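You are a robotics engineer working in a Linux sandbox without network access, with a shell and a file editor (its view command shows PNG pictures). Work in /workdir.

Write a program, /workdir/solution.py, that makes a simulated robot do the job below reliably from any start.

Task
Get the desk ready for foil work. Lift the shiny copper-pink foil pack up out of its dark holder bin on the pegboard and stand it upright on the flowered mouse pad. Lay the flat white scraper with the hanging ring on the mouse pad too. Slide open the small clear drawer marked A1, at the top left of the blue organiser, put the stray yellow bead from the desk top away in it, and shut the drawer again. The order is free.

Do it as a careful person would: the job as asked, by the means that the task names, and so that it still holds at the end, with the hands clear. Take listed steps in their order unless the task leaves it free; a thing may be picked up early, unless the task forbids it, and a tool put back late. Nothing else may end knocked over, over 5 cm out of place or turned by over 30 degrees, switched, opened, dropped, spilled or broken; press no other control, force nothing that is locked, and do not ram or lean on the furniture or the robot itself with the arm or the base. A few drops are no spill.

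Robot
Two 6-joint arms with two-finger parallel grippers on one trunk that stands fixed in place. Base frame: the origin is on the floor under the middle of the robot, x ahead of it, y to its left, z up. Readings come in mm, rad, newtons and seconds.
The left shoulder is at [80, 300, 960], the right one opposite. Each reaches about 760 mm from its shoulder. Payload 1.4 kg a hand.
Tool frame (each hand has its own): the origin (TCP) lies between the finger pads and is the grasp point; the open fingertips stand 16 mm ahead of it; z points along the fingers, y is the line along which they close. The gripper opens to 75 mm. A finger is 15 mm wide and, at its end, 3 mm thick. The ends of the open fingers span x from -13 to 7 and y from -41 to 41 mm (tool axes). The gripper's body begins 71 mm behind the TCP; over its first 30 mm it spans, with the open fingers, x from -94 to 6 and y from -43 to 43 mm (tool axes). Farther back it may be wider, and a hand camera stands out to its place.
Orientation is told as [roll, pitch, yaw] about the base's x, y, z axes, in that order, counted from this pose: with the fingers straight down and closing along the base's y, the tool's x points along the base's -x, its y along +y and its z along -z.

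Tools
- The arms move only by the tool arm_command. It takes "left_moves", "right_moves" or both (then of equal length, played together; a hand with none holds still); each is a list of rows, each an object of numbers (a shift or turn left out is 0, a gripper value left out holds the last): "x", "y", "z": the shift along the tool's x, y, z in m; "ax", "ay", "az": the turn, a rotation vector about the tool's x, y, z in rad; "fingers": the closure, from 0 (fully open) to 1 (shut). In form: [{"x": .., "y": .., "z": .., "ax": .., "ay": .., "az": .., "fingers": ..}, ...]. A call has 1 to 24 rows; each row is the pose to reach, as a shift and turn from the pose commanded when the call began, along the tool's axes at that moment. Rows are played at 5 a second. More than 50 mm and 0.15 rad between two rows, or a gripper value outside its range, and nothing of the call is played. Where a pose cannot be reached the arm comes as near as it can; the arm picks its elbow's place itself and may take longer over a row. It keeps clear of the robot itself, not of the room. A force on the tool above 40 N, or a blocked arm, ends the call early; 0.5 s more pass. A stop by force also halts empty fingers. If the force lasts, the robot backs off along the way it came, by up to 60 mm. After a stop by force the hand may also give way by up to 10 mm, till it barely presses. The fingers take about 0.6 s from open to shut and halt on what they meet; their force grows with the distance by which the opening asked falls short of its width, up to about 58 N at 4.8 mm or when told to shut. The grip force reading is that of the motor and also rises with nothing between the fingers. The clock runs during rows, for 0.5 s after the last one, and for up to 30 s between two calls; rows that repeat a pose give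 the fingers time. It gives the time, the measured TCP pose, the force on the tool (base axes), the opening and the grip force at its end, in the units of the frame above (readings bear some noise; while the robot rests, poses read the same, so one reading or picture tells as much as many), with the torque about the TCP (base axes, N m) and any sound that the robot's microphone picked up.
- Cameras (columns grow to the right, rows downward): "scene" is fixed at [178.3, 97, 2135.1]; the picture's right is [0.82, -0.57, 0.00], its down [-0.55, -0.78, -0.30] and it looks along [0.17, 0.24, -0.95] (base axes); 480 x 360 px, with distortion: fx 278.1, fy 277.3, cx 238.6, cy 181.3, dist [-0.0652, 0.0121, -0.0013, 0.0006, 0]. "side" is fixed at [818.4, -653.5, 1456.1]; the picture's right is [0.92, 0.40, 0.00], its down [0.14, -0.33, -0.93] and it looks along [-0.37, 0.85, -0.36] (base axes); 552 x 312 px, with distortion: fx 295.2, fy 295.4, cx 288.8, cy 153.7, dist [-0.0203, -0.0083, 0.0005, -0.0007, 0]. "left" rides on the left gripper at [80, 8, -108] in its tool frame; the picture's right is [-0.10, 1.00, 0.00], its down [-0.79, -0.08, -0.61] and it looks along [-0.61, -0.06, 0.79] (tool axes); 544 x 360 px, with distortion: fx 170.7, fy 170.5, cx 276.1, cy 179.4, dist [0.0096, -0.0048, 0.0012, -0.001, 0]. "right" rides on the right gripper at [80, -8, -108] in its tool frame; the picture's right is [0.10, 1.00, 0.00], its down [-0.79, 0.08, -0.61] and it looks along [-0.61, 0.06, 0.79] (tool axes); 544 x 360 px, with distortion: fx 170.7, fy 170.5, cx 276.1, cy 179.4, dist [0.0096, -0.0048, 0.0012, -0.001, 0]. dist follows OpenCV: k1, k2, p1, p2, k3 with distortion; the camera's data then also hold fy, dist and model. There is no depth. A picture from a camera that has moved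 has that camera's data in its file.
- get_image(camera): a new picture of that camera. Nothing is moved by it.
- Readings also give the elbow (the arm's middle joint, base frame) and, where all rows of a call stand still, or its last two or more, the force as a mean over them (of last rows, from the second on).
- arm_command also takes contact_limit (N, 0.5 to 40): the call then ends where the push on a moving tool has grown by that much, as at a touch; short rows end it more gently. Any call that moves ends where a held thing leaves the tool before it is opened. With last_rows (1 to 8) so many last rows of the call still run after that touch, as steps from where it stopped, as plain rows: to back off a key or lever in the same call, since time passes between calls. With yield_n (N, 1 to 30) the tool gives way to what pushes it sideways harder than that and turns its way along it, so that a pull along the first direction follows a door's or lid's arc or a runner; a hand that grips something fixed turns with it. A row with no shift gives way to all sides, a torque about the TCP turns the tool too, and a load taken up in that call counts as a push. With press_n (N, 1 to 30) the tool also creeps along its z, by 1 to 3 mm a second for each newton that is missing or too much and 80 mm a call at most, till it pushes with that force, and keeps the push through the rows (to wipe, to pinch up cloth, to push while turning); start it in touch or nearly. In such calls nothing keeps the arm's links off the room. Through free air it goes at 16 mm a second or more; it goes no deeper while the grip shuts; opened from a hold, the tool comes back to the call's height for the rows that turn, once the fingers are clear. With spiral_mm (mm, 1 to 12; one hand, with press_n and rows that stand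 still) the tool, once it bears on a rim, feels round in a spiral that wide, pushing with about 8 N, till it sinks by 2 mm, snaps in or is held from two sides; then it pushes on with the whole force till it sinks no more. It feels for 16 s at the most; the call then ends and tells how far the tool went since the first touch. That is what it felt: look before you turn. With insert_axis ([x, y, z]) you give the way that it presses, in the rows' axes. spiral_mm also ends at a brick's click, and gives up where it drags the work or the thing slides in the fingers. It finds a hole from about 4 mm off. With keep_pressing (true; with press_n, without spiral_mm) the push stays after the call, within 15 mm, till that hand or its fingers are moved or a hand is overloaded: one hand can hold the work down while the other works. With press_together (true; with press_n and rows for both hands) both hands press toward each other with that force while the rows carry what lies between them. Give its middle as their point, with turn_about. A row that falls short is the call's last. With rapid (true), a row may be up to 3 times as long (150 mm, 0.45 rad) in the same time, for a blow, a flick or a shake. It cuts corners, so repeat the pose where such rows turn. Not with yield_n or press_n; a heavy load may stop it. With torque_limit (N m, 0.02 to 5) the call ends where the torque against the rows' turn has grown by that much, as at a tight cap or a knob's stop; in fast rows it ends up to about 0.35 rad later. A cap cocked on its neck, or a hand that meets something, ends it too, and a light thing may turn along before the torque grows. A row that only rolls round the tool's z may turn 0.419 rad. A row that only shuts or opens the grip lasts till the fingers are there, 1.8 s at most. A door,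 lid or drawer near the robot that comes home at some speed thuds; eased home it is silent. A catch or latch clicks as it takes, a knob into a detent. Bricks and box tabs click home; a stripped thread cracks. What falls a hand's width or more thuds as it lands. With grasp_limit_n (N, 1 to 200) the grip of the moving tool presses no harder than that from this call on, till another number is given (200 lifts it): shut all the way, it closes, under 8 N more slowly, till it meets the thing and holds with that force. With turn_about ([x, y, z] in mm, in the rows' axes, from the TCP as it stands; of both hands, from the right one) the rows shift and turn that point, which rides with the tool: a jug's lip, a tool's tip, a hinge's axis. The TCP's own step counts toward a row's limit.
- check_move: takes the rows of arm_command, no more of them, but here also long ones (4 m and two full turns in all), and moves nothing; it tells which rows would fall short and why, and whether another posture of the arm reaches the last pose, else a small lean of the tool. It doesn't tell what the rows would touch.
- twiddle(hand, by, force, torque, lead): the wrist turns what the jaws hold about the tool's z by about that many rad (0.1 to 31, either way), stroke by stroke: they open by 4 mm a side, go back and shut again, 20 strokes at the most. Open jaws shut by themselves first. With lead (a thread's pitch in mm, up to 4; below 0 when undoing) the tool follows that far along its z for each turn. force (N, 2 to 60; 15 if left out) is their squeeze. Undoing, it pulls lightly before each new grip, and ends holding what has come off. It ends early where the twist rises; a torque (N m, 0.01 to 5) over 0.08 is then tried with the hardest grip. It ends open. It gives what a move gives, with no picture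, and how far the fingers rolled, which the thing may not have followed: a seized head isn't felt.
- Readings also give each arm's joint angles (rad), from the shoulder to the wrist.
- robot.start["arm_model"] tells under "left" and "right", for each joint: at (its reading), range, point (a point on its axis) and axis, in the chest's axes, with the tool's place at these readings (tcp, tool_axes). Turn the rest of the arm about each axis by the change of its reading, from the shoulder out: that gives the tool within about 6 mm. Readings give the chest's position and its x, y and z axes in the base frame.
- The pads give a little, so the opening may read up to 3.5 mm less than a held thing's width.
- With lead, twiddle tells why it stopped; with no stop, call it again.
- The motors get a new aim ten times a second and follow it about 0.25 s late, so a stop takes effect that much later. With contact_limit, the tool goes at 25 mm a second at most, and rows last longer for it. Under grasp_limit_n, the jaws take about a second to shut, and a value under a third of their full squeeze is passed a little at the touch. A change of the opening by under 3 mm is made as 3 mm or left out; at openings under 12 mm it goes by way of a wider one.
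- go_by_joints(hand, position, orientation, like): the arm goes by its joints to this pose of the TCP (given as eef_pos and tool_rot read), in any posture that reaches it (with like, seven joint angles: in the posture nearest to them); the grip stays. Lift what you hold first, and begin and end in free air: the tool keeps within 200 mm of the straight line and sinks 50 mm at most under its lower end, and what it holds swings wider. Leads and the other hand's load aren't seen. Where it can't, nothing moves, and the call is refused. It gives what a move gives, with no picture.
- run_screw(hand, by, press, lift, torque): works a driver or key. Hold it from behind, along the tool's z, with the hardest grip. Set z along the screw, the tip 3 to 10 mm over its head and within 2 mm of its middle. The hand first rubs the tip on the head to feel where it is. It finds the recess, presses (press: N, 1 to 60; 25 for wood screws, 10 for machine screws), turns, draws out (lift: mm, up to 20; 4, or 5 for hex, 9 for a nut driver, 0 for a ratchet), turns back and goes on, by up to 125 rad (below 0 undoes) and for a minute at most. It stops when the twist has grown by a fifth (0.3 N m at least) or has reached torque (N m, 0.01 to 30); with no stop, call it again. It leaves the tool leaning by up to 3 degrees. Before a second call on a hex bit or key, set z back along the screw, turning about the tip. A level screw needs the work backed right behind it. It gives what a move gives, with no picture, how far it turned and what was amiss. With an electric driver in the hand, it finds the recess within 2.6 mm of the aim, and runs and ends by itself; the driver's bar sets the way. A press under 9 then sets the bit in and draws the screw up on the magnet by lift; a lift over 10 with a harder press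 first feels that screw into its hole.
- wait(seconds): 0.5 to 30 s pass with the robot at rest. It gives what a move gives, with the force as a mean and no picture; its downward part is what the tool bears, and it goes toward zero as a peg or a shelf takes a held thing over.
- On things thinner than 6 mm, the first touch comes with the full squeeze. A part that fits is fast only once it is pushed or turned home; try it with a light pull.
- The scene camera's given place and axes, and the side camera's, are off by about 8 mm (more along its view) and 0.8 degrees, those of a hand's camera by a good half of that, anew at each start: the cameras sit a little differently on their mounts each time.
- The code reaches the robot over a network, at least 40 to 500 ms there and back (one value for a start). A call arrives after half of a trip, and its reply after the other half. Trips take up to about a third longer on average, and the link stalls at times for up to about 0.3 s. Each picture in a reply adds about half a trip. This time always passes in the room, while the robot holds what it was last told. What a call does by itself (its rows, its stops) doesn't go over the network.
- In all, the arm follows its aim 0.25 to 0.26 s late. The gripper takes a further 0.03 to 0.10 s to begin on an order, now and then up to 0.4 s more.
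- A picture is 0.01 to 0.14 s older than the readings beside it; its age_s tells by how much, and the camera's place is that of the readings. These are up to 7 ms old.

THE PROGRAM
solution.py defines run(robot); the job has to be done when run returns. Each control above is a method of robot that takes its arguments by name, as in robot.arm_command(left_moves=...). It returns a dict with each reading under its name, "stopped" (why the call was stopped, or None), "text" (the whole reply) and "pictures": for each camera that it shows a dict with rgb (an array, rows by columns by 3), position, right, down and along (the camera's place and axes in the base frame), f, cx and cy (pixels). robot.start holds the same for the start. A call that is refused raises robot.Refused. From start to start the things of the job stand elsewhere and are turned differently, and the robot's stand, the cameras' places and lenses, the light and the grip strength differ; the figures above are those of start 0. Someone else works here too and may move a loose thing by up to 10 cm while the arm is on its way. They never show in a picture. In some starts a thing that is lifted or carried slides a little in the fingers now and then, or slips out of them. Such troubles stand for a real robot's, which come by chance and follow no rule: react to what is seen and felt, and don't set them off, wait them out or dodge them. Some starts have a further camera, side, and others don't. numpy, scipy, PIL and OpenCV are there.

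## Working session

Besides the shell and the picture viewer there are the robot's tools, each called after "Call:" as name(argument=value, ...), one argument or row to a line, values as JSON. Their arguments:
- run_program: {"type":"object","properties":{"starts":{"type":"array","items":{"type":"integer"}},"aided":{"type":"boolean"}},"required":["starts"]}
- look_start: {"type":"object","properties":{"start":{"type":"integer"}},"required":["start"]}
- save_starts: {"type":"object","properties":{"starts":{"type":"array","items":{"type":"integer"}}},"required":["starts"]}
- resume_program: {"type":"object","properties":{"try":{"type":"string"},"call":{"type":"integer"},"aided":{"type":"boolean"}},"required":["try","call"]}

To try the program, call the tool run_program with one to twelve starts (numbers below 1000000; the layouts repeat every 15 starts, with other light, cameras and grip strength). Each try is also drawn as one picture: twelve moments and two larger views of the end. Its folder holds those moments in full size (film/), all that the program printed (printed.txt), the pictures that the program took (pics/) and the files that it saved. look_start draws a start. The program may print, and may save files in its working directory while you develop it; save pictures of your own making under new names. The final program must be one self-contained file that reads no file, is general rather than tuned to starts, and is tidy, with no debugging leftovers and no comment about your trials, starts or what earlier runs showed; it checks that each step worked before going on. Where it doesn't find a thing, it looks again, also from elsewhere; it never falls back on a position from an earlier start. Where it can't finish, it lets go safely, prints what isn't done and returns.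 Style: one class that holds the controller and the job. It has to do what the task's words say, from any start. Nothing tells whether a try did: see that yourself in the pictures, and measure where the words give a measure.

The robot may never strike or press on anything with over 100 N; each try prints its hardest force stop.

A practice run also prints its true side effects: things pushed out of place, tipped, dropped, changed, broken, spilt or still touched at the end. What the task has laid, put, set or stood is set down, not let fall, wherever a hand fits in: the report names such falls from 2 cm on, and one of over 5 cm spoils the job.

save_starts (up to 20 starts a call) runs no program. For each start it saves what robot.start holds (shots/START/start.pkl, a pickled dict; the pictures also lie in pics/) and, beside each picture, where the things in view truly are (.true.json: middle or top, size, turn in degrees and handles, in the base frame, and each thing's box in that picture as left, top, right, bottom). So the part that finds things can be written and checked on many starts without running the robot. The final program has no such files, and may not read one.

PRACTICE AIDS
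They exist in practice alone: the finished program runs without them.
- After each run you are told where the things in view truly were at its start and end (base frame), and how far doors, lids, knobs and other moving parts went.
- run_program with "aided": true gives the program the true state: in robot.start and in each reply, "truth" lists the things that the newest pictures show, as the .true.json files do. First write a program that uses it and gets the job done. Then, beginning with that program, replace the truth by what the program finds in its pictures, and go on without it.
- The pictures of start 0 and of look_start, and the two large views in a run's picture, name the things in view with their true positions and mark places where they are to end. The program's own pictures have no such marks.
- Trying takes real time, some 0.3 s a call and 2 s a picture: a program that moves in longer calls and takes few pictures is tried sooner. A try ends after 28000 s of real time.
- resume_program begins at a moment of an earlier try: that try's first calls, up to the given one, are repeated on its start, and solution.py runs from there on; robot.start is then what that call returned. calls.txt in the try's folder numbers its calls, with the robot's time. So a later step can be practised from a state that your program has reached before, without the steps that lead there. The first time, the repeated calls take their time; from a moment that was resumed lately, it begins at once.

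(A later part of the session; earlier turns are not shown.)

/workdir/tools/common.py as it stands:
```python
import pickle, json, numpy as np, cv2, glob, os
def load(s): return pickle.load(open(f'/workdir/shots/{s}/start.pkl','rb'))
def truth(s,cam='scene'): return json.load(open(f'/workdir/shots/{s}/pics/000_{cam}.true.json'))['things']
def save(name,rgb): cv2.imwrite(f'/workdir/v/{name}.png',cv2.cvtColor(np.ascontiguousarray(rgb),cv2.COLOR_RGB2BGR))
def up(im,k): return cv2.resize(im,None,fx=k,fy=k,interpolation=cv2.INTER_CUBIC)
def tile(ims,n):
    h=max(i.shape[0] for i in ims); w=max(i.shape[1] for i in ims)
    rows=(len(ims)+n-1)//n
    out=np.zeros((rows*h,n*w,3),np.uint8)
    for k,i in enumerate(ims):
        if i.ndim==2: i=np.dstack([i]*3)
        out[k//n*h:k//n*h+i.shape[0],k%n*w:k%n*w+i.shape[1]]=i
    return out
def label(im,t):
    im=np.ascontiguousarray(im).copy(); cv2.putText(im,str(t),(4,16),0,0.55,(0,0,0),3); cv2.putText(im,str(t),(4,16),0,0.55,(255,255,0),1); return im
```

View /workdir/v/a.png

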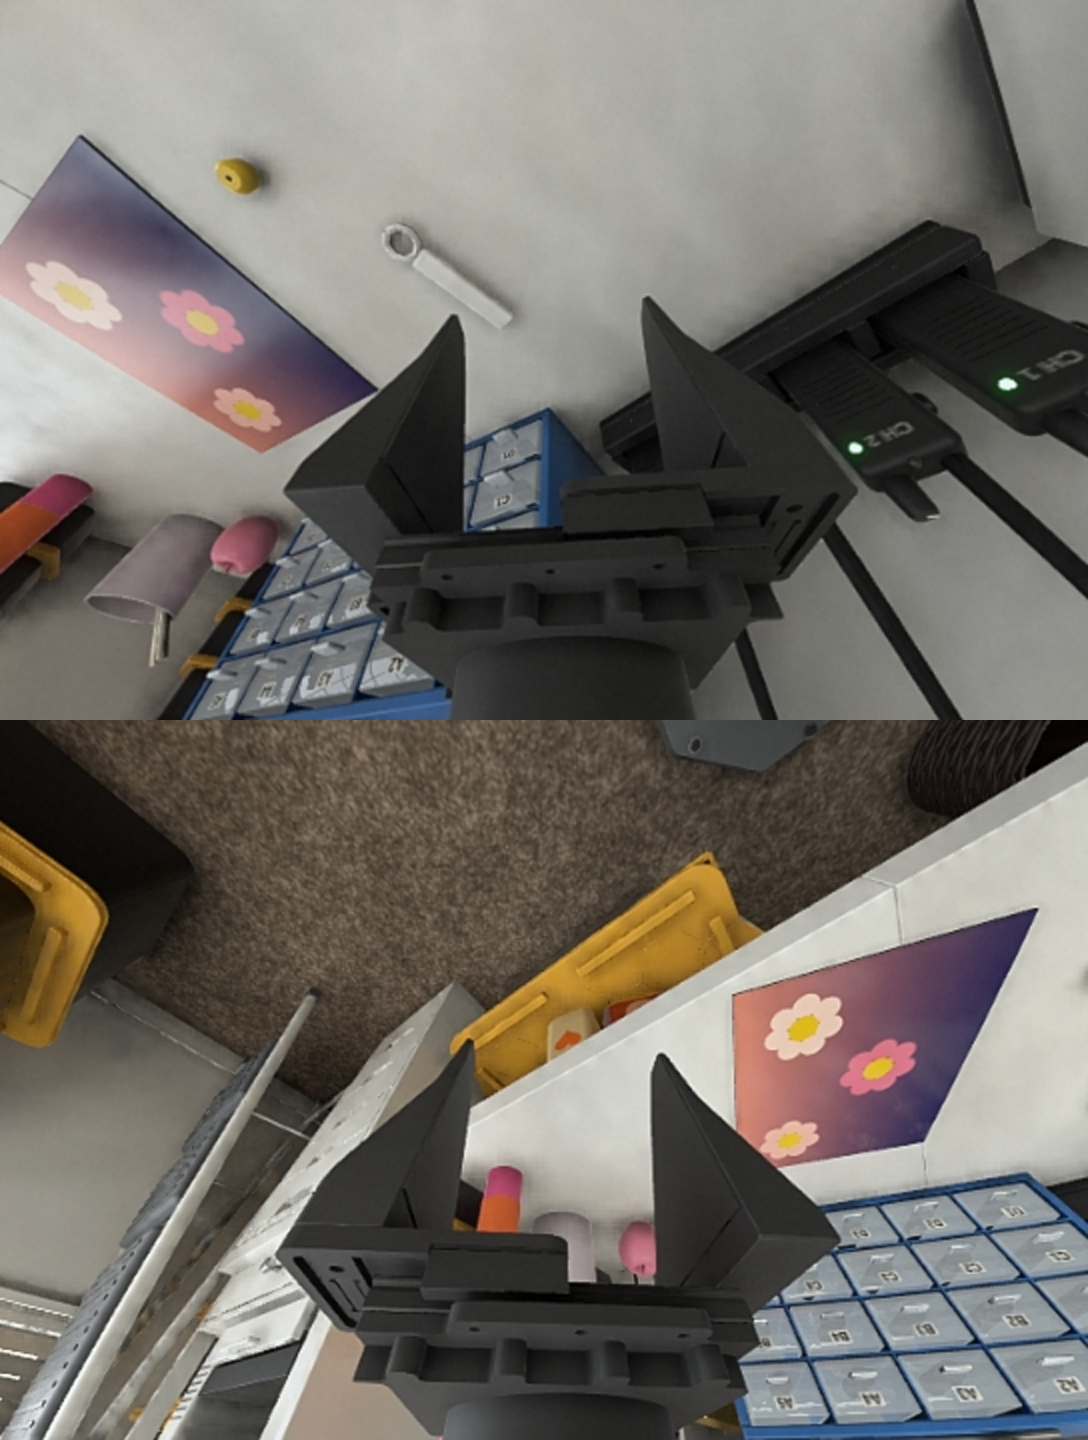

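View /workdir/v/b.png

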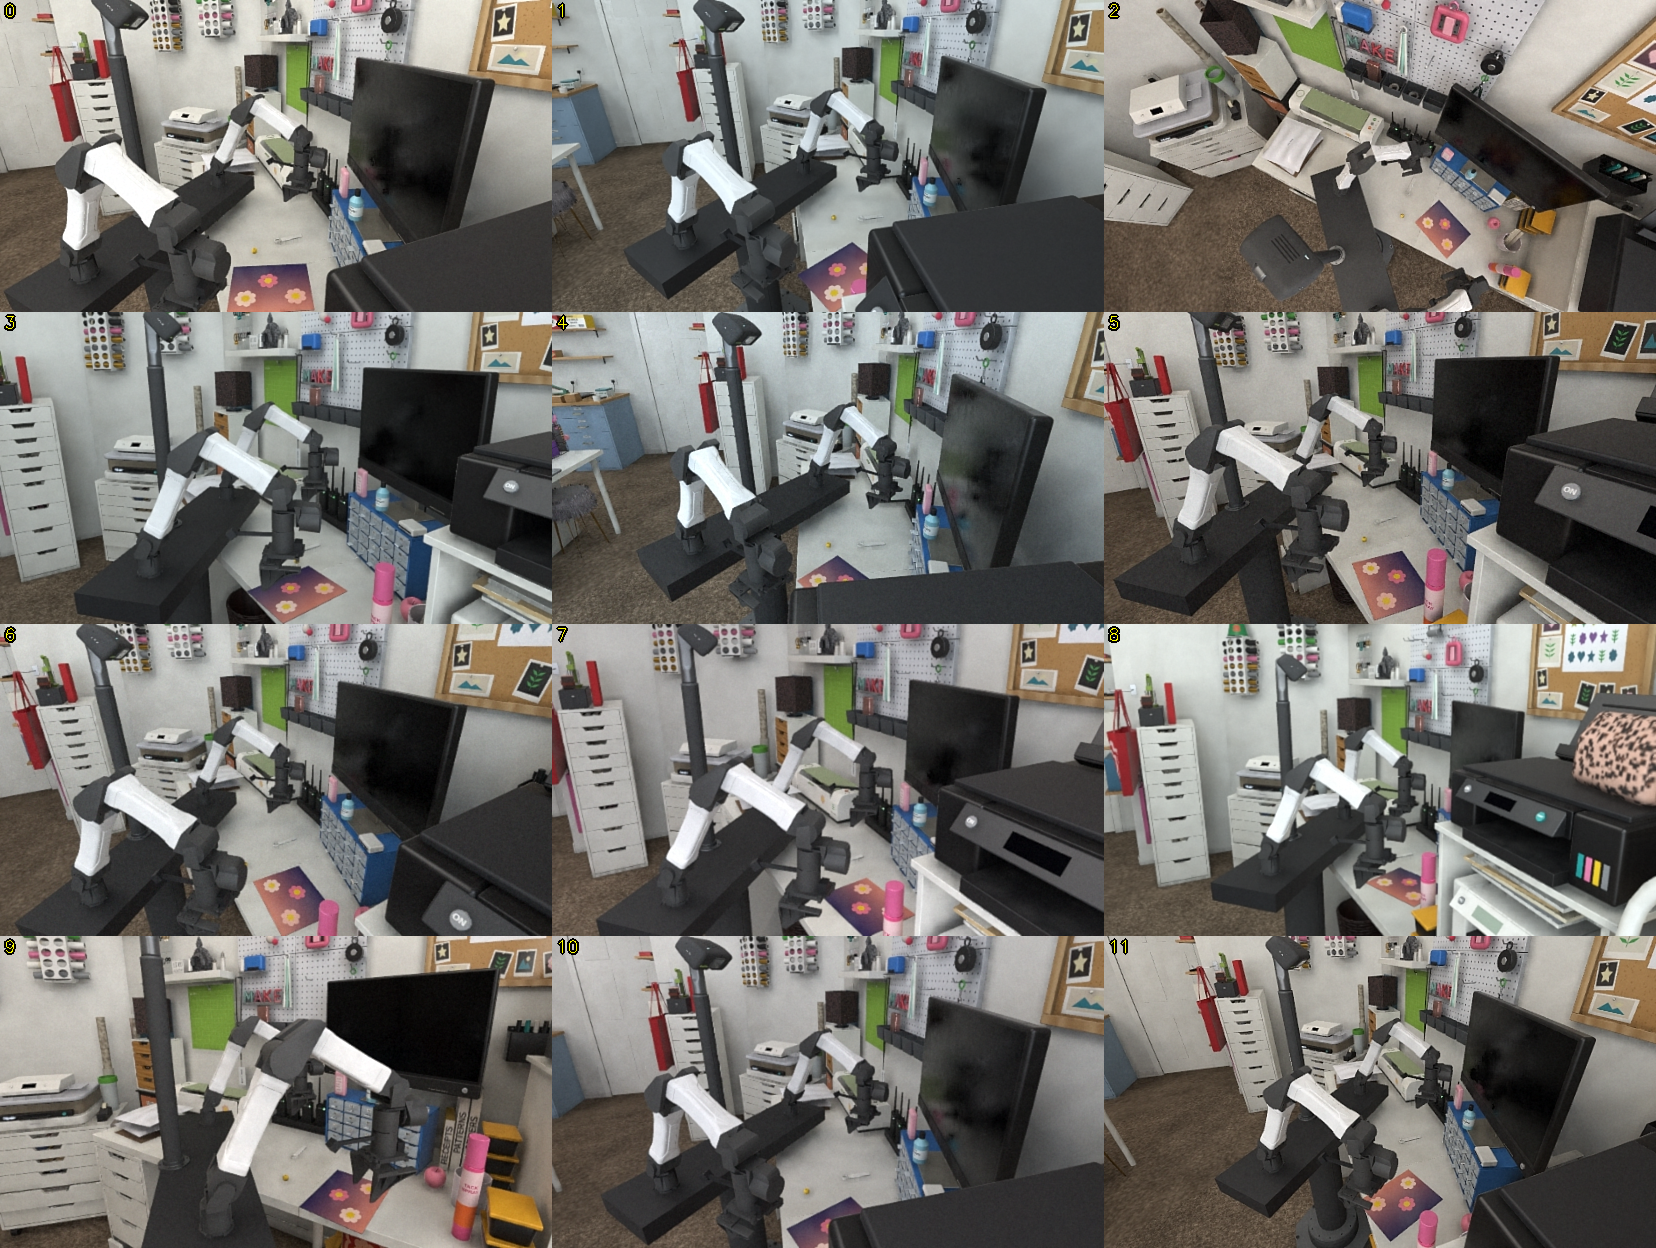

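```bash
cd /workdir/tools; cat > kin.py <<'E'
import numpy as np
from scipy.spatial.transform import Rotation as Rot
R0=np.diag([-1.,1.,-1.])
def rpy(r): return Rot.from_euler('xyz',r).as_matrix()@R0
def tool(yaw,pitch,roll=0):
    "yaw heading deg, pitch = lean from straight down deg, roll about tool z"
    return Rot.from_euler('z',yaw,degrees=True).as_matrix()@Rot.from_euler('y',-pitch,degrees=True).as_matrix()@R0@Rot.from_euler('z',roll,degrees=True).as_matrix()
class Arm:
    def __init__(s,m,chest=(0,0,960)):
        s.idx=[0,1,3,4,5,6]
        s.at=np.array(m['at'])[s.idx]; s.rng=np.array(m['range'])[s.idx]
        s.pt=np.array(m['point'])[s.idx]+chest; s.ax=np.array(m['axis'])[s.idx]; s.ax/=np.linalg.norm(s.ax,axis=1)[:,None]
        s.tcp=np.array(m['tcp'])+chest; s.R=Rot.from_matrix(np.array(m['tool_axes']).T).as_matrix()
    def fk(s,q,full=False):
        R=np.eye(3);t=np.zeros(3);P=[];A=[]
        for i in range(6):
            P.append(R@s.pt[i]+t);A.append(R@s.ax[i])
            Ri=Rot.from_rotvec(s.ax[i]*(q[i]-s.at[i])).as_matrix()
            t=t+R@(s.pt[i]-Ri@s.pt[i]);R=R@Ri
        p=R@s.tcp+t
        return (p,R@s.R,np.array(P),np.array(A)) if full else (p,R@s.R)
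    def ik(s,p,R,q=None):
        q=s.at.copy() if q is None else np.array(q,float)
        for _ in range(100):
            p0,Rq,P,A=s.fk(q,True)
            e=np.r_[p-p0,200*Rot.from_matrix(R@Rq.T).as_rotvec()]
            if np.abs(e).max()<.05: break
            J=np.vstack([np.cross(A,p0-P).T,200*A.T])
            d=J.T@np.linalg.solve(J@J.T+25*np.eye(6),e)
            q=np.clip(q+d*min(1,.3/np.abs(d).max()),s.rng[:,0],s.rng[:,1])
        return q,np.linalg.norm(e)
E
python3 -c "
from common import *; from kin import *
np.set_printoptions(precision=2,suppress=True,linewidth=150)
a=Arm(load(0)['arm_model']['left']); print(a.rng.T)
def t(n,p,R):
    q,e=a.ik(np.array(p,float),R); P=a.fk(q,True)[2]; print(n,p,q,round(e,1),'elbow',P[2].round(),'wrist',P[3].round())
for d in [(0,0),(71,0),(0,71),(-71,0),(0,-71)]:
  d=np.r_[d,0]; print(d)
  for pit in (90,70,60): 
    t('pack%d'%pit,d+[391,658,1290],tool(45,pit)); t('  up',d+[391,658,1375],tool(45,pit)); t('  back',d+[300,567,1375],tool(45,pit))
  for pit in (90,70,50):
    t('drw%d'%pit,d+[591,245,909],tool(29,pit)); t('  out',d+[591-88,245-48,909],tool(29,pit)); t('  back',d+[591-140,245-77,909],tool(29,pit))
  t('drw roll',d+[591,245,909],tool(29,90,90));t('drw roll',d+[591-88,245-48,909],tool(29,90,90))
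for p in ([608,-133,845],[450,-132,845],[460,-26,845]):
  for pit in (90,70,60): t('pad%d'%pit,p,tool(np.degrees(np.arctan2(p[1]-300,p[0]-60)),pit))
for p in ([249,71,750],[301,-45,750],[303,199,750],[461,52,750],[608,-133,750]):
  t('bead',p,tool(np.degrees(np.arctan2(p[1]-300,p[0]-60)),0))
# camera error at start
for s in range(0,6):
  for c in ('left','right'):
    pic=load(s)['pictures'][c]
    for th in truth(s,c):
      if th['name'] in('chunky bead','scraper') and 'box' in th:
        v=np.array(th['centre'])-pic['position']; u=np.array([v@pic['right'],v@pic['down']])/(v@pic['along'])*pic['f']+[pic['cx'],pic['cy']]
        b=th['box']; print(s,c,th['name'],u,(b[0]+b[2])/2,(b[1]+b[3])/2)
"
```

```text
[[-2.58 -1.54  0.03 -1.54  0.03 -2.06]
 [ 3.02  2.06  3.05  1.54  3.11  2.06]]
[0 0 0]
pack90 [ 391  658 1290] [-0.84  0.    1.36  0.21  1.51 -0.  ] 0.0 elbow [  74.  315. 1224.] wrist [ 224.  485. 1334.]
  up [ 391  658 1375] [-0.84  0.34  0.49  0.74  1.51 -0.  ] 0.0 elbow [ 132.  381. 1209.] wrist [ 224.  485. 1419.]
  back [ 300  567 1375] [-0.88 -0.21  1.1   0.68  1.47 -0.  ] 0.0 elbow [  39.  274. 1218.] wrist [ 135.  392. 1419.]
pack70 [ 391  658 1290] [-0.84  0.49  0.3   1.13  1.52 -0.02] 7.2 elbow [ 156.  407. 1193.] wrist [ 243.  504. 1409.]
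  up [ 391  658 1375] [-0.84  0.47  0.18  1.21  1.52 -0.02] 70.8 elbow [ 154.  404. 1195.] wrist [ 221.  480. 1426.]
  back [ 300  567 1375] [-0.87  0.11  0.49  1.29  1.49 -0.03] 32.3 elbow [  92.  338. 1222.] wrist [ 148.  405. 1459.]
pack60 [ 391  658 1290] [-0.84  0.52  0.23  1.27  1.53 -0.02] 36.2 elbow [ 162.  413. 1189.] wrist [ 244.  505. 1408.]
  up [ 391  658 1375] [-0.84  0.51  0.13  1.4   1.53 -0.02] 110.5 elbow [ 159.  410. 1191.] wrist [ 224.  482. 1424.]
  back [ 300  567 1375] [-0.87  0.18  0.39  1.39  1.5  -0.04] 55.0 elbow [ 103.  351. 1220.] wrist [ 156.  413. 1458.]
drw90 [591 245 909] [ 0.34  0.71  2.07 -1.21  2.42 -0.  ] 0.0 elbow [ 241.  236. 1161.] wrist [376. 189. 953.]
  out [503 197 909] [ 0.55  0.58  2.35 -1.36  2.63 -0.  ] 0.1 elbow [ 201.  213. 1180.] wrist [295. 155. 953.]
  back [451 168 909] [ 0.71  0.54  2.46 -1.42  2.79  0.  ] 0.0 elbow [ 178.  198. 1187.] wrist [250. 136. 953.]
drw70 [591 245 909] [ 0.29  0.53  1.89 -0.37  2.31  0.34] 0.0 elbow [ 208.  255. 1187.] wrist [ 405.  196. 1042.]
  out [503 197 909] [ 0.49  0.34  2.17 -0.34  2.48  0.49] 0.0 elbow [ 154.  249. 1209.] wrist [ 325.  158. 1049.]
  back [451 168 909] [ 0.64  0.24  2.25 -0.2   2.6   0.65] 0.0 elbow [ 127.  250. 1216.] wrist [ 283.  133. 1056.]
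drw50 [591 245 909] [0.23 0.59 1.53 0.31 2.11 0.53] 0.0 elbow [ 222.  262. 1180.] wrist [ 457.  208. 1105.]
  out [503 197 909] [0.4  0.35 1.86 0.3  2.22 0.69] 0.0 elbow [ 162.  257. 1208.] wrist [ 376.  166. 1109.]
  back [451 168 909] [0.53 0.25 1.98 0.37 2.29 0.83] 0.0 elbow [ 133.  257. 1216.] wrist [ 331.  139. 1113.]
drw roll [591 245 909] [ 0.4   0.92  1.88 -1.23  2.48 -1.57] 0.0 elbow [ 272.  209. 1120.] wrist [399. 155. 909.]
drw roll [503 197 909] [ 0.61  0.82  2.15 -1.4   2.69 -1.57] 0.0 elbow [ 235.  178. 1140.] wrist [318. 120. 909.]
[71  0  0]
pack90 [ 462  658 1290] [-0.7   0.21  1.13  0.24  1.65 -0.  ] 0.0 elbow [ 117.  348. 1218.] wrist [ 288.  493. 1334.]
  up [ 462  658 1375] [-0.7   0.45  0.44  0.67  1.65 -0.  ] 19.1 elbow [ 163.  387. 1198.] wrist [ 279.  485. 1399.]
  back [ 371  567 1375] [-0.66 -0.04  0.96  0.64  1.7  -0.  ] 0.1 elbow [  68.  306. 1224.] wrist [ 195.  404. 1419.]
pack70 [ 462  658 1290] [-0.71  0.65  0.13  1.12  1.64  0.03] 30.2 elbow [ 197.  417. 1170.] wrist [ 295.  501. 1386.]
  up [ 462  658 1375] [-0.71  0.6   0.08  1.19  1.64  0.02] 93.6 elbow [ 188.  409. 1178.] wrist [ 269.  479. 1407.]
  back [ 371  567 1375] [-0.67  0.27  0.33  1.29  1.68  0.04] 47.6 elbow [ 132.  357. 1214.] wrist [ 203.  413. 1449.]
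pack60 [ 462  658 1290] [-0.71  0.68  0.08  1.3   1.64  0.04] 67.2 elbow [ 200.  421. 1166.] wrist [ 294.  502. 1386.]
  up [ 462  658 1375] [-0.71  0.62  0.03  1.36  1.63  0.03] 129.2 elbow [ 192.  413. 1175.] wrist [ 269.  480. 1405.]
  back [ 371  567 1375] [-0.68  0.38  0.15  1.52  1.66  0.05] 84.1 elbow [ 152.  374. 1205.] wrist [ 208.  419. 1447.]
drw90 [662 245 909] [ 0.29  0.87  1.71 -1.02  2.37 -0.  ] 0.0 elbow [ 273.  237. 1130.] wrist [446. 185. 953.]
  out [574 197 909] [ 0.46  0.71  2.06 -1.2   2.54  0.  ] 0.0 elbow [ 233.  214. 1159.] wrist [362. 149. 953.]
  back [522 168 909] [ 0.59  0.65  2.2  -1.28  2.67 -0.  ] 0.0 elbow [ 209.  200. 1170.] wrist [315. 129. 953.]
drw70 [662 245 909] [ 0.25  0.76  1.51 -0.23  2.27  0.31] 0.0 elbow [ 255.  250. 1152.] wrist [ 474.  193. 1040.]
  out [574 197 909] [ 0.41  0.53  1.87 -0.3   2.42  0.42] 0.0 elbow [ 201.  238. 1187.] wrist [ 392.  154. 1045.]
  back [522 168 909] [ 0.53  0.43  2.01 -0.25  2.52  0.53] 0.0 elbow [ 172.  234. 1200.] wrist [ 347.  130. 1051.]
drw50 [662 245 909] [0.2  0.89 1.01 0.5  2.09 0.5 ] 0.0 elbow [ 280.  256. 1127.] wrist [ 527.  207. 1104.]
  out [574 197 909] [0.34 0.58 1.52 0.37 2.18 0.63] 0.0 elbow [ 216.  245. 1180.] wrist [ 444.  164. 1108.]
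  back [522 168 909] [0.45 0.46 1.7  0.38 2.25 0.74] 0.0 elbow [ 184.  241. 1197.] wrist [ 397.  138. 1111.]
drw roll [662 245 909] [ 0.35  1.08  1.5  -1.01  2.43 -1.57] 0.0 elbow [ 298.  213. 1084.] wrist [468. 151. 909.]
drw roll [574 197 909] [ 0.52  0.93  1.85 -1.21  2.59 -1.57] 0.0 elbow [ 262.  185. 1117.] wrist [386. 114. 909.]
[ 0 71  0]
pack90 [ 391  729 1290] [-0.97  0.23  1.1   0.24  1.39 -0.  ] 0.0 elbow [ 105.  366. 1217.] wrist [ 232.  550. 1334.]
  up [ 391  729 1375] [-0.97  0.46  0.45  0.66  1.39  0.  ] 21.3 elbow [ 137.  412. 1197.] wrist [ 224.  540. 1396.]
  back [ 300  638 1375] [-1.06 -0.01  0.93  0.64  1.29 -0.  ] 0.0 elbow [  69.  316. 1224.] wrist [ 146.  456. 1419.]
pack70 [ 391  729 1290] [-0.96  0.55  0.36  1.    1.41 -0.06] 32.7 elbow [ 151.  429. 1185.] wrist [ 240.  556. 1384.]
  up [ 391  729 1375] [-0.96  0.54  0.21  1.07  1.41 -0.05] 87.7 elbow [ 150.  428. 1186.] wrist [ 221.  529. 1406.]
  back [ 300  638 1375] [-1.04  0.22  0.47  1.2   1.33 -0.08] 47.3 elbow [  99.  367. 1218.] wrist [ 154.  461. 1445.]
pack60 [ 391  729 1290] [-0.95  0.7   0.03  1.32  1.43 -0.08] 68.4 elbow [ 171.  455. 1161.] wrist [ 241.  553. 1383.]
  up [ 391  729 1375] [-0.95  0.58  0.13  1.32  1.43 -0.08] 134.0 elbow [ 156.  435. 1180.] wrist [ 222.  527. 1405.]
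  back [ 300  638 1375] [-1.02  0.29  0.36  1.39  1.37 -0.11] 81.9 elbow [ 109.  381. 1213.] wrist [ 161.  466. 1445.]
drw90 [591 316 909] [ 0.17  0.67  2.16 -1.25  2.24 -0.  ] 0.0 elbow [ 241.  270. 1167.] wrist [373. 248. 953.]
  out [503 268 909] [ 0.36  0.53  2.48 -1.44  2.44  0.  ] 0.0 elbow [ 203.  246. 1188.] wrist [288. 214. 953.]
  back [451 239 909] [ 0.52  0.47  2.63 -1.53  2.6   0.  ] 0.0 elbow [ 181.  230. 1195.] wrist [241. 195. 953.]
drw70 [591 316 909] [ 0.13  0.49  1.98 -0.48  2.16  0.25] 0.0 elbow [ 203.  282. 1193.] wrist [ 401.  256. 1038.]
  out [503 268 909] [ 0.3   0.25  2.32 -0.51  2.32  0.35] 0.0 elbow [ 143.  274. 1215.] wrist [ 317.  219. 1042.]
  back [451 239 909] [ 0.45  0.13  2.45 -0.44  2.45  0.45] 0.0 elbow [ 108.  277. 1222.] wrist [ 271.  198. 1047.]
drw50 [591 316 909] [0.07 0.54 1.61 0.2  2.   0.4 ] 0.1 elbow [ 215.  289. 1187.] wrist [ 452.  272. 1102.]
  out [503 268 909] [0.22 0.26 2.   0.15 2.1  0.52] 0.0 elbow [ 147.  280. 1215.] wrist [ 368.  231. 1105.]
  back [451 239 909] [0.34 0.12 2.16 0.19 2.18 0.63] 0.0 elbow [ 110.  282. 1222.] wrist [ 321.  206. 1108.]
drw roll [591 316 909] [ 0.25  0.88  2.   -1.3   2.33 -1.57] 0.0 elbow [ 276.  245. 1129.] wrist [395. 215. 909.]
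drw roll [503 268 909] [ 0.44  0.77  2.31 -1.51  2.52 -1.57] 0.0 elbow [ 244.  213. 1150.] wrist [312. 181. 909.]
[-71   0   0]
pack90 [ 320  658 1290] [-1.04 -0.15  1.5   0.22  1.32 -0.  ] 0.0 elbow [  50.  283. 1221.] wrist [ 165.  477. 1334.]
  up [ 320  658 1375] [-1.04  0.1   0.81  0.65  1.32 -0.  ] 0.0 elbow [  84.  341. 1223.] wrist [ 165.  477. 1419.]
  back [ 229  567 1375] [-1.24 -0.31  1.15  0.72  1.12 -0.  ] 0.0 elbow [  41.  244. 1212.] wrist [  87.  379. 1419.]
pack70 [ 320  658 1290] [-1.02  0.21  0.71  1.01  1.35 -0.08] 0.0 elbow [ 100.  365. 1218.] wrist [ 184.  499. 1414.]
  up [ 320  658 1375] [-1.02  0.29  0.42  1.19  1.35 -0.07] 57.5 elbow [ 110.  381. 1213.] wrist [ 170.  478. 1438.]
  back [ 229  567 1375] [-1.18  0.25  0.07  1.54  1.2  -0.14] 22.6 elbow [  92.  378. 1216.] wrist [ 100.  397. 1467.]
pack60 [ 320  658 1290] [-1.    0.35  0.44  1.29  1.38 -0.11] 25.3 elbow [ 120.  394. 1208.] wrist [ 192.  506. 1422.]
  up [ 320  658 1375] [-1.    0.34  0.33  1.37  1.38 -0.1 ] 95.1 elbow [ 118.  391. 1209.] wrist [ 176.  481. 1437.]
  back [ 229  567 1375] [-1.15  0.05  0.51  1.39  1.26 -0.16] 48.4 elbow [  74.  330. 1224.] wrist [ 106.  402. 1463.]
drw90 [520 245 909] [ 0.41  0.57  2.38 -1.38  2.48  0.  ] 0.0 elbow [ 210.  235. 1182.] wrist [307. 194. 953.]
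  out [432 197 909] [ 0.68  0.48  2.6  -1.51  2.76  0.  ] 0.0 elbow [ 171.  210. 1194.] wrist [229. 163. 953.]
  back [380 168 909] [ 0.88  0.46  2.67 -1.54  2.96  0.  ] 3.5 elbow [ 147.  194. 1197.] wrist [188. 145. 953.]
drw70 [520 245 909] [ 0.35  0.33  2.21 -0.46  2.36  0.38] 0.0 elbow [ 158.  264. 1210.] wrist [ 336.  199. 1043.]
  out [432 197 909] [ 0.6   0.14  2.4  -0.28  2.57  0.6 ] 0.0 elbow [ 106.  268. 1222.] wrist [ 261.  161. 1054.]
  back [380 168 909] [0.8  0.07 2.41 0.03 2.7  0.89] 0.0 elbow [  87.  272. 1223.] wrist [ 226.  131. 1067.]
drw50 [520 245 909] [0.27 0.34 1.89 0.21 2.14 0.56] 0.0 elbow [ 165.  271. 1209.] wrist [ 387.  210. 1106.]
  out [432 197 909] [0.49 0.13 2.13 0.3  2.27 0.78] 0.0 elbow [ 109.  274. 1222.] wrist [ 310.  168. 1112.]
  back [380 168 909] [0.66 0.06 2.19 0.45 2.35 0.98] 0.0 elbow [  87.  279. 1224.] wrist [ 268.  139. 1117.]
drw roll [520 245 909] [ 0.48  0.8   2.19 -1.43  2.56 -1.57] 0.0 elbow [ 247.  203. 1143.] wrist [330. 160. 909.]
drw roll [432 197 909] [ 0.73  0.74  2.4  -1.54  2.81 -1.57] 7.6 elbow [ 208.  167. 1154.] wrist [253. 127. 909.]
[  0 -71   0]
pack90 [ 391  587 1290] [-0.67 -0.18  1.52  0.23  1.69 -0.  ] 0.0 elbow [  39.  284. 1220.] wrist [ 215.  423. 1334.]
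  up [ 391  587 1375] [-0.67  0.07  0.85  0.65  1.69 -0.  ] 0.0 elbow [  91.  324. 1223.] wrist [ 215.  423. 1419.]
  back [ 300  496 1375] [-0.57 -0.34  1.17  0.74  1.79 -0.  ] 0.0 elbow [   3.  263. 1209.] wrist [ 120.  338. 1419.]
pack70 [ 391  587 1290] [-0.68  0.18  0.76  0.99  1.67  0.04] 0.0 elbow [ 112.  342. 1220.] wrist [ 237.  443. 1414.]
  up [ 391  587 1375] [-0.68  0.38  0.21  1.27  1.67  0.03] 50.5 elbow [ 151.  374. 1205.] wrist [ 219.  428. 1442.]
  back [ 300  496 1375] [-0.6   0.02  0.5   1.38  1.74  0.06] 23.3 elbow [  81.  314. 1224.] wrist [ 137.  353. 1467.]
pack60 [ 391  587 1290] [-0.69  0.46  0.21  1.41  1.66  0.05] 23.0 elbow [ 166.  387. 1197.] wrist [ 246.  453. 1427.]
  up [ 391  587 1375] [-0.69  0.43  0.13  1.48  1.66  0.05] 93.1 elbow [ 161.  383. 1199.] wrist [ 223.  434. 1439.]
  back [ 300  496 1375] [-0.62  0.09  0.41  1.4   1.71  0.08] 50.8 elbow [  95.  325. 1223.] wrist [ 146.  361. 1467.]
drw90 [591 174 909] [ 0.49  0.77  1.93 -1.13  2.57  0.  ] 0.0 elbow [ 240.  203. 1149.] wrist [380. 128. 953.]
  out [503 126 909] [ 0.71  0.67  2.15 -1.25  2.78  0.  ] 0.0 elbow [ 200.  180. 1167.] wrist [301.  93. 953.]
  back [451  97 909] [ 0.86  0.64  2.23 -1.29  2.93  0.  ] 0.0 elbow [ 176.  166. 1172.] wrist [257.  72. 953.]
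drw70 [591 174 909] [ 0.45  0.61  1.73 -0.22  2.44  0.45] 0.0 elbow [ 215.  226. 1176.] wrist [ 411.  133. 1047.]
  out [503 126 909] [ 0.65  0.46  1.94 -0.1   2.61  0.66] 0.0 elbow [ 169.  218. 1197.] wrist [ 336.   91. 1057.]
  back [451  97 909] [0.79 0.41 1.97 0.13 2.7  0.89] 0.0 elbow [ 147.  211. 1202.] wrist [ 297.   60. 1067.]
drw50 [591 174 909] [0.37 0.68 1.35 0.46 2.2  0.66] 0.0 elbow [ 234.  232. 1165.] wrist [ 463.  142. 1109.]
  out [503 126 909] [0.56 0.49 1.65 0.48 2.3  0.86] 0.0 elbow [ 182.  224. 1193.] wrist [ 385.   98. 1114.]
  back [451  97 909] [0.69 0.42 1.73 0.58 2.36 1.02] 0.0 elbow [ 158.  219. 1201.] wrist [ 341.   68. 1117.]
drw roll [591 174 909] [ 0.54  0.99  1.7  -1.12  2.62 -1.57] 0.0 elbow [ 267.  175. 1104.] wrist [404.  93. 909.]
drw roll [503 126 909] [ 0.74  0.9   1.93 -1.26  2.82 -1.57] 0.0 elbow [ 227.  146. 1124.] wrist [324.  57. 909.]
pad90 [608, -133, 845] [ 0.67  1.21  1.31 -0.95  1.57 -0.  ] 0.0 elbow [ 269.  135. 1054.] wrist [419.  16. 889.]
pad70 [608, -133, 845] [ 0.67  1.13  1.11 -0.32  1.57 -0.  ] 0.0 elbow [ 263.  140. 1074.] wrist [443.  -2. 969.]
pad60 [608, -133, 845] [ 0.67  1.2   0.83  0.07  1.57 -0.  ] 0.0 elbow [ 269.  135. 1056.] wrist [ 462.  -18. 1003.]
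pad90 [450, -132, 845] [ 0.84  0.94  2.   -1.36  1.57 -0.  ] 0.0 elbow [ 216.  127. 1116.] wrist [289.  46. 889.]
pad70 [450, -132, 845] [ 0.84  0.75  1.89 -0.71  1.57 -0.  ] 0.0 elbow [ 194.  152. 1153.] wrist [309.  24. 969.]
pad60 [450, -132, 845] [ 0.84  0.73  1.74 -0.37  1.57 -0.  ] 0.0 elbow [ 191.  155. 1157.] wrist [ 325.    6. 1003.]
pad90 [460, -26, 845] [ 0.68  0.85  2.3  -1.54  1.57 -0.  ] 14.2 elbow [ 229.  162. 1135.] wrist [274. 126. 889.]
pad70 [460, -26, 845] [ 0.68  0.59  2.21 -0.88  1.57 -0.  ] 0.0 elbow [ 189.  195. 1179.] wrist [297. 107. 969.]
pad60 [460, -26, 845] [ 0.68  0.54  2.08 -0.53  1.57 -0.  ] 0.0 elbow [ 181.  201. 1186.] wrist [ 316.   92. 1003.]
bead [249, 71, 750] [ 0.88  0.61  2.03  0.5   1.57 -0.  ] 0.1 elbow [ 169.  168. 1177.] wrist [277.  37. 990.]
bead [301, -45, 750] [ 0.96  0.99  1.3   0.86  1.57 -0.  ] 0.0 elbow [ 198.  103. 1105.] wrist [326. -81. 990.]
bead [303, 199, 750] [ 0.39  0.52  2.2   0.42  1.57 -0.  ] 0.0 elbow [ 200.  242. 1189.] wrist [344. 182. 990.]
bead [461, 52, 750] [ 0.55  1.24  0.8   1.11  1.57 -0.  ] 0.0 elbow [ 289.  158. 1046.] wrist [498.  29. 990.]
bead [608, -133, 750] [0.67 1.38 0.53 0.9  1.57 0.  ] 144.4 elbow [ 279.  127. 1010.] wrist [476. -29. 986.]
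0 left scraper [228.69 142.28] 224.0 138.0
0 left chunky bead [125.68  98.79] 119.0 88.0
0 right scraper [564.38 169.91] 553.5 178.0
0 right chunky bead [554.85 119.2 ] 552.5 127.0
1 left scraper [275.1  140.93] 271.0 134.0
1 left chunky bead [185.89  49.07] 182.0 36.0
2 left scraper [230.88 142.28] 234.5 143.5
2 left chunky bead [99.74 79.84] 110.5 94.5
2 right scraper [564.32 165.99] 550.0 157.5
2 right chunky bead [562.99  93.47] 543.0 91.0
3 left scraper [189.21 147.24] 184.0 142.0
3 left chunky bead [120.09 143.13] 114.0 137.5
3 right scraper [529.85 164.34] 517.5 177.5
3 right chunky bead [486.81 149.42] 479.0 162.5
4 left scraper [232.23 143.66] 224.0 132.5
4 left chunky bead [111.57  59.24] 91.0 39.0
4 right scraper [565.99 170.18] 548.5 168.0
5 left scraper [241.42 177.57] 238.5 177.0
5 left chunky bead [142.91 168.11] 136.5 168.0
5 right scraper [528.01 197.68] 521.0 204.5
5 right chunky bead [469.12 174.59] 465.0 182.0
```

```bash
cd /workdir; mkdir -p exp; cat > exp/base.py <<'E'
import numpy as np, pickle
from scipy.spatial.transform import Rotation as Rot
np.set_printoptions(precision=2,suppress=True,linewidth=160)
E
sed -n '3,$p' tools/kin.py >> exp/base.py; cat >> exp/base.py <<'E'
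class Dev:
    def __init__(s,robot):
        s.r=robot; s.last=robot.start; s.log=[]
        s.arm={h:Arm(robot.start['arm_model'][h]) for h in ('left','right')} if 'arm_model' in robot.start else None
        s.cmd={h:s.pose(h) for h in ('left','right')}
        s.truth=robot.start.get('truth')
    def pose(s,h='left'): return np.array(s.last[h+'_eef_pos']),rpy(s.last[h+'_tool_rot'])
    def q(s,h='left'): return np.array(s.last[h+'_joint angles'])[[0,1,3,4,5,6]]
    def thing(s,n): return [t for t in s.truth if t['name']==n][0]
    def play(s,poses,h='left',fingers=None,**kw):
        for i in range(0,len(poses),24):
            p0,R0_=s.cmd[h]; rows=[]
            for p,R in poses[i:i+24]:
                d=R0_.T@(p-p0)/1000; a=Rot.from_matrix(R0_.T@R).as_rotvec()
                row=dict(zip(('x','y','z','ax','ay','az'),map(float,np.r_[d,a])))
                if fingers is not None: row['fingers']=fingers
                rows.append(row)
            s.last=s.r.arm_command(**{h+'_moves':rows},**kw); s.cmd[h]=(p,R)
            pm,Rm=s.pose(h)
            print('t',s.last['clock'],'cmd',p,'err',pm-p,np.degrees(Rot.from_matrix(Rm@R.T).as_rotvec()),'q',s.q(h),'F',s.last[h+'_contact_force'],'w',s.last[h+'_width'],s.last[h+'_grip_force'],s.last['stopped'],list(s.last['pictures']))
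            if s.last['stopped']: print(s.last['text']); s.cmd[h]=s.pose(h); return False
        return True
    def line(s,p,R=None,h='left',step=30,**kw):
        p0,R0_=s.cmd[h]; p=np.array(p,float); R=R0_ if R is None else R
        a=Rot.from_matrix(R@R0_.T).as_rotvec()
        n=int(max(np.linalg.norm(p-p0)/step,np.linalg.norm(a)/.1))+1
        return s.play([(p0+(p-p0)*k/n,Rot.from_rotvec(a*k/n).as_matrix()@R0_) for k in range(1,n+1)],h,**kw)
    def snap(s,tag,cam='left'):
        r=s.r.get_image(camera=cam)
        s.log.append(dict(tag=tag,cam=cam,pic=r['pictures'][cam],truth=r.get('truth'),read={k:v for k,v in s.last.items() if k not in('pictures','truth')}))
        pickle.dump(s.log,open('log.pkl','wb')); return r
def hd(a): return np.array([np.cos(np.radians(a)),np.sin(np.radians(a)),0])
Z=np.array([0,0,1.])
E
cat > exp/e1.py <<'E'
def run(robot):
    d=Dev(robot)
    H=np.array(d.thing('bead organiser drawer')['handles'][0]); P=np.array(d.thing('foil flake pack')['centre'])
    r=d.snap('start'); print(r['text'],list(r))
    d.line([330,260,960],tool(0,20)); print(d.last['text']); d.snap('a')
    d.line(H-150*hd(29)+20*Z,tool(29,50)); d.snap('org50far')
    d.line(H-120*hd(29),tool(29,70)); d.snap('org70far')
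    d.line(H-60*hd(29),tool(29,70)); d.snap('org70'); d.snap('s','side'); d.snap('s','scene')
    d.line(H-35*hd(29),tool(29,70)); d.snap('org70near')
    d.line(H-45*hd(29)+10*Z,tool(29,45)); d.snap('org45near')
    d.line(H-150*hd(29)+60*Z,tool(29,70))
    d.line([350,400,1150],tool(30,75)); d.snap('peg0')
    d.line(P-170*hd(45)+50*Z,tool(45,75)); d.snap('peg1')
    d.line(P-110*hd(45)+45*Z,tool(45,88)); d.snap('peg2')
    d.line(P-60*hd(45)+45*Z,tool(45,88)); d.snap('peg3'); d.snap('s','side'); d.snap('s','scene')
    d.line(P-110*hd(45)+45*Z+110*hd(-45),tool(75,88)); d.snap('peg4')
    d.line(P-110*hd(45)+45*Z+110*hd(-45),tool(75,88),fingers=1); d.snap('shut')
    print(robot.wait(seconds=1)['text'])
E
cat exp/base.py exp/e1.py > solution.py
```

```text
(no output)
```

Call:
run_program(
  starts=[0],
  aided=true,
)

```text
start 0: the program ran to its end; ended at 25 s after 31 calls; force stops 0; side effects: none; picture: runs/002_start0/film.png
truly, at the start (base frame, mm): foil flake pack middle [391.0, 658.0, 1244.0], turned -45.0 degrees; mouse pad middle [480.0, -21.0, 736.0], turned -152.0 degrees; scraper middle [432.0, 220.0, 739.0], turned -45.0 degrees; bead organiser drawer middle [660.0, 283.0, 907.0], slid to 0.0 (shut 0.0, open 101.0); chunky bead middle [354.0, 99.0, 743.0], turned -147.0 degrees; bead organiser top row first drawer top [661.0, 284.0, 897.0], turned -61.0 degrees; two-way radio middle [555.0, 453.0, 872.0], turned -49.0 degrees; two-way radio volume knob middle [515.0, 499.0, 883.0], turned to 0.0 degrees (shut 0.0, open 120.0); two-way radio middle [604.0, 396.0, 872.0], turned -49.0 degrees; two-way radio middle [506.0, 509.0, 872.0], turned -49.0 degrees; two-way radio talk button middle [488.0, 530.0, 837.0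], slid to -0.0 (shut 0.0, open 3.0); hand cream tube middle [624.0, 260.0, 1000.0], turned -61.0 degrees; radio charger middle [530.0, 481.0, 757.0], turned -49.0 degrees; two-way radio volume knob middle [465.0, 556.0, 883.0], turned to 0.0 degrees (shut 0.0, open 120.0); bead organiser drawer middle [660.0, 283.0, 858.0], slid to 0.0 (shut 0.0, open 101.0); bead organiser drawer middle [660.0, 283.0, 809.0], slid to 0.0 (shut 0.0, open 101.0)
truly, at the end (base frame, mm): foil flake pack middle [391.0, 658.0, 1244.0], turned -45.0 degrees; mouse pad middle [480.0, -21.0, 736.0], turned -152.0 degrees; scraper middle [432.0, 220.0, 739.0], turned -45.0 degrees; bead organiser drawer middle [660.0, 283.0, 907.0], slid to 0.0 (shut 0.0, open 101.0); chunky bead middle [354.0, 99.0, 743.0], turned -147.0 degrees; bead organiser top row first drawer top [661.0, 284.0, 897.0], turned -61.0 degrees; washi tape middle [460.0, 589.0, 1186.0], turned -45.0 degrees; wooden letter middle [458.0, 631.0, 1356.0], turned -45.0 degrees; washi tape middle [530.0, 520.0, 1187.0], turned -45.0 degrees; weeding tool set middle [489.0, 572.0, 1421.0], turned -45.0 degrees; wooden letter middle [417.0, 672.0, 1356.0], turned -45.0 degrees; wooden letter middle [376.0, 713.0, 1356.0], turned -45.0 degrees; wooden letter middle [335.0, 754.0, 1356.0], turned -45.0 degrees; spray glue can middle [686.0, -325.0, 870.0], turned -45.0 degrees; tape runner middle [354.0, 708.0, 1508.0], turned -45.0 degrees; lanyard middle [292.0, 785.0, 1175.0], turned -45.0 degrees
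truly, parts that move: bead organiser drawer slides from 0 (shut) to 101 (open) mm: 0 at the start, 0 to 0 on the way, 0 at the end; two-way radio volume knob turns from 0 (shut) to 120 (open) degrees: 0 at the start, 0 to 0 on the way, 0 at the end; two-way radio talk button slides from 0 (shut) to 3 (open) mm: -0 at the start, -0 to -0 on the way, -0 at the end; two-way radio volume knob turns from 0 (shut) to 120 (open) degrees: 0 at the start, 0 to 0 on the way, 0 at the end; two-way radio volume knob turns from 0 (shut) to 120 (open) degrees: 0 at the start, 0 to 0 on the way, 0 at the end; two-way radio volume knob turns from 0 (shut) to 120 (open) degrees: 0 at the start, 0 to 0 on the way, 0 at the end
0.1 None []
t 5.7 cmd [486.05 186.82 909.  ] err [ 2.25 -0.12  4.1 ] [-0.61 -0.24  0.11] q [ 0.54  0.3   2.19 -0.29  2.52  0.54] F [1.1, -0.4, 2.1] w 75.0 0.0 None []
t 6.8 cmd [538.52 215.91 909.  ] err [-1.62  0.69  1.2 ] [-0.13  0.04  0.01] q [ 0.41  0.4   2.08 -0.37  2.41  0.42] F [-6.2, 1.7, 1.1] w 75.0 0.1 None []
t 8.2 cmd [560.39 228.03 909.  ] err [-3.39  0.37 -0.8 ] [-0.03  0.23  0.21] q [ 0.36  0.45  2.01 -0.38  2.37  0.39] F [-6.7, 1.6, 1.2] w 75.0 0.1 None []
t 9.9 cmd [551.64 223.18 919.  ] err [-1.54 -0.68  3.1 ] [ 0.29 -0.53 -0.52] q [0.28 0.48 1.59 0.45 2.1  0.6 ] F [-5.4, 2.3, -2.7] w 75.0 0.1 None []
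t 11.7 cmd [459.81 172.28 969.  ] err [ 0.69  0.32 -4.  ] [-0.27  0.62 -0.13] q [0.61 0.14 2.12 0.03 2.57 0.63] F [5.0, -4.0, 0.8] w 75.0 0.0 None []
t 14.5 cmd [ 350.  400. 1150.] err [ 2.9  0.2 -4.1] [-0.26  0.45  0.02] q [-0.16 -0.66  2.13  0.39  1.92  0.1 ] F [0.6, -1.9, -3.3] w 75.0 0.1 None []
t 16.9 cmd [ 270.79  537.79 1294.  ] err [ 1.91 -2.69 -0.5 ] [ 0.03 -0.46 -0.04] q [-0.88 -0.35  1.31  0.87  1.47 -0.02] F [1.1, -3.4, -7.9] w 75.0 0.0 None []
t 18.3 cmd [ 313.22  580.22 1289.  ] err [-0.72 -2.32  3.7 ] [ 0.36  0.28 -0.32] q [-0.87 -0.36  1.59  0.37  1.48 -0.01] F [0.2, 2.7, 5.4] w 75.0 0.1 None []
t 19.4 cmd [ 348.57  615.57 1289.  ] err [-1.47 -0.47 -4.4 ] [-0.34  0.91 -0.37] q [-0.86 -0.2   1.51  0.31  1.49 -0.01] F [-2.5, -1.2, -3.3] w 75.0 0.0 None []
t 21.8 cmd [ 391.    502.44 1289.  ] err [-2.    1.36 -0.5 ] [ 0.12  0.32 -0.12] q [-0.15 -0.1   1.41  0.35  2.72  0.07] F [-3.4, 0.4, -2.9] w 75.0 0.1 None []
t 23.3 cmd [ 391.    502.44 1289.  ] err [-1.4   1.26 -0.9 ] [-0.08  0.11 -0.17] q [-0.15 -0.09  1.4   0.35  2.72  0.08] F [-2.0, 0.5, -1.8] w 0.0 43.0 None []
clock: 25.1
left_eef_pos: [389.6, 503.7, 1288.1]
left_tool_rot: [0.038, -1.536, 1.269]
left_contact_force: [-1.9, 0.0, -3.3]
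left_mean force: [-2.21, 0.29, -2.59]
left_torque: [-0.03, -0.02, -0.02]
left_width: 0.0
left_grip_force: 42.7
left_joint angles: [-0.154, -0.094, 0.0, 1.401, 0.351, 2.721, 0.079]
left_elbow: [54.8, 298.8, 1223.0]
right_eef_pos: [396.1, -298.9, 884.1]
right_tool_rot: [-0.004, 0.004, 0.011]
right_contact_force: [0.6, 0.0, -0.7]
right_mean force: [-0.02, 0.13, -0.09]
right_torque: [-0.02, 0.01, -0.02]
right_width: 75.0
right_grip_force: 0.1
right_joint angles: [0.005, 0.468, 0.0, 1.63, 1.047, 1.574, -0.005]
right_elbow: [198.9, -299.1, 1196.1]
chest position: [-0.0, -0.0, 959.9]
chest axes: [[1.0, 0.0, 0.0], [0.0, 1.0, 0.0], [0.0, 0.0, 1.0]]
```

```bash
cd /workdir; ls runs/002_start0 runs/002_start0/pics | head -40; head -c 2500 runs/002_start0/printed.txt; cd tools; python3 -c "
from common import *
L=pickle.load(open('../runs/002_start0/log.pkl','rb'))
D={l['tag']:l for l in L if l['cam']=='left'}
save('a',tile([label(up(D[t]['pic']['rgb'][::-1,::-1],1.5),t) for t in ('org50far','org70far','org70','org70near','org45near','a')],2))
save('b',tile([label(up(D[t]['pic']['rgb'][::-1,::-1],1.5),t) for t in ('peg0','peg1','peg2','peg3','peg4','shut')],2))
"
```

```text
runs/002_start0:
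calls.txt
film
film.png
log.pkl
pics
printed.txt
solution.py

runs/002_start0/pics:
000_left.json
000_left.png
000_right.json
000_right.png
000_scene.json
000_scene.png
000_side.json
000_side.png
001_left.json
001_left.png
003_left.json
003_left.png
005_left.json
005_left.png
008_left.json
008_left.png
010_left.json
010_left.png
011_side.json
011_side.png
012_scene.json
012_scene.png
014_left.json
014_left.png
016_left.json
016_left.png
020_left.json
020_left.png
022_left.json
022_left.png
taken ['stopped', 'text', 'taken', 'truth', 'pictures']
t 1.6 cmd [330. 260. 960.] err [0.3 1.6 1.8] [-0.16  0.18 -0.35] q [ 0.15 -0.14  2.03  0.92  1.62  0.13] F [3.5, 0.8, 1.1] w 75.0 0.1 None []
clock: 1.6
left_eef_pos: [330.3, 261.6, 961.8]
left_tool_rot: [-0.003, -0.346, -0.005]
left_contact_force: [3.5, 0.8, 1.1]
left_torque: [-0.03, 0.0, -0.09]
left_width: 75.0
left_grip_force: 0.1
left_joint angles: [0.147, -0.145, 0.0, 2.028, 0.916, 1.616, 0.133]
left_elbow: [41.9, 303.0, 1221.0]
right_eef_pos: [396.1, -298.9, 884.1]
right_tool_rot: [-0.004, 0.004, 0.011]
right_contact_force: [0.4, 0.6, -0.3]
right_torque: [0.02, 0.01, 0.02]
right_width: 75.0
right_grip_force: 0.0
right_joint angles: [0.005, 0.468, 0.0, 1.63, 1.047, 1.574, -0.005]
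right_elbow: [198.9, -299.1, 1196.1]
left joints allow a turn about the tool's z of: [2.269, -1.92]
chest position: [-0.0, -0.0, 959.9]
chest axes: [[1.0, 0.0, 0.0], [0.0, 1.0, 0.0], [0.0, 0.0, 1.0]]
t 4.1 cmd [459.81 172.28 929.  ] err [-3.11  2.82 -0.3 ] [-0.07  0.66 -0.16] q [0.51 0.23 1.92 0.44 2.27 0.8 ] F [-2.9, 3.4, 1.9] w 75.0 0.1 None []
t 5.7 cmd [486.05 186.82 909.  ] err [ 2.25 -0.12  4.1 ] [-0.61 -0.24  0.11] q [ 0.54  0.3   2.19 -0.29  2.52  0.54] F [1.1, -0.4, 2.1] w 75.0 0.0 None []
t 6.8 cmd [538.52 215.91 909.  ] err [-1.62  0.69  1.2 ] [-0.13  0.04  0.01] q [ 0.41  0.4   2.08 -0.37  2.41  0.42] F [-6.2, 1.7, 1.1] w 75.0 0.1 None []
t 8.2 cmd [560.39 228.03 909.  ] err [-3.39  0.37 -0.8 ] [-0.03  0.23  0.21] q [ 0.36  0.45  2.01 -0.38  2.37  0.39] F [-6.7, 1.6, 1.2] w 75.0 0.1 None []
t 9.9 cmd [551.64 223.18 919.  ] err [-1.54 -0.68  3.1 ] [ 0.29 -0.53 -0.52] q [0.28 0.48 1.59 0.45 2.1  0.6 ] F [-5.4, 2.3, -2.7] w 75.0 0.1 None []
t 11.7 cmd [459.81 172.28 969.  ] err [ 0.69  0.32 -4.  ] [-0.27  0.62 -0.13] q [0.61 0.14 2.12 0.03 2.57 0.63] F [5.0, -4.0, 0.8] w 75.0 0.0 None []
t 14.5 cmd [ 350.  400. 1150.] err [ 2.9  0.2 -4.1] [-0.26  0.45  0.02] q [-0.16 -0.66  2.13  0.39  1.92  0.1 ] F [0.6, -1.9, -3.3] w 75.0 0.1 None []
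t 16.9 cmd [ 270.79  537.79 1294.  ] err [ 1.91 -2.69 -0.5 ] [ 0.03 -0.46 -0.04] q [-0.88 -0.35  1.31  0.87  1.47 -0.02] F [1.1, -3.4, -7.9] w 75.0 0.0 None []
t 18.3 cmd [ 313.22  580.22 1289.  ] err [-0.72 -2.32  3.7 ] [ 0.36  0.28 -0.32] q [-0.87 -0.36  1.59  0.37  1.48 -0.01] F [0.2, 2.7, 5.4] w 75.0 0.1 None []
t 19.4 cmd [ 348.57  615.57 1289.  ] err [-1.47 -0.47 -4.4 ] [-0.34  0.91 -0.37] q [-0.86 -0.2   1.51  0.31  1.49 -0.01] F [-2.5, -1.2, -3.3] w 75.0 0.0 None []
t 21.8
```

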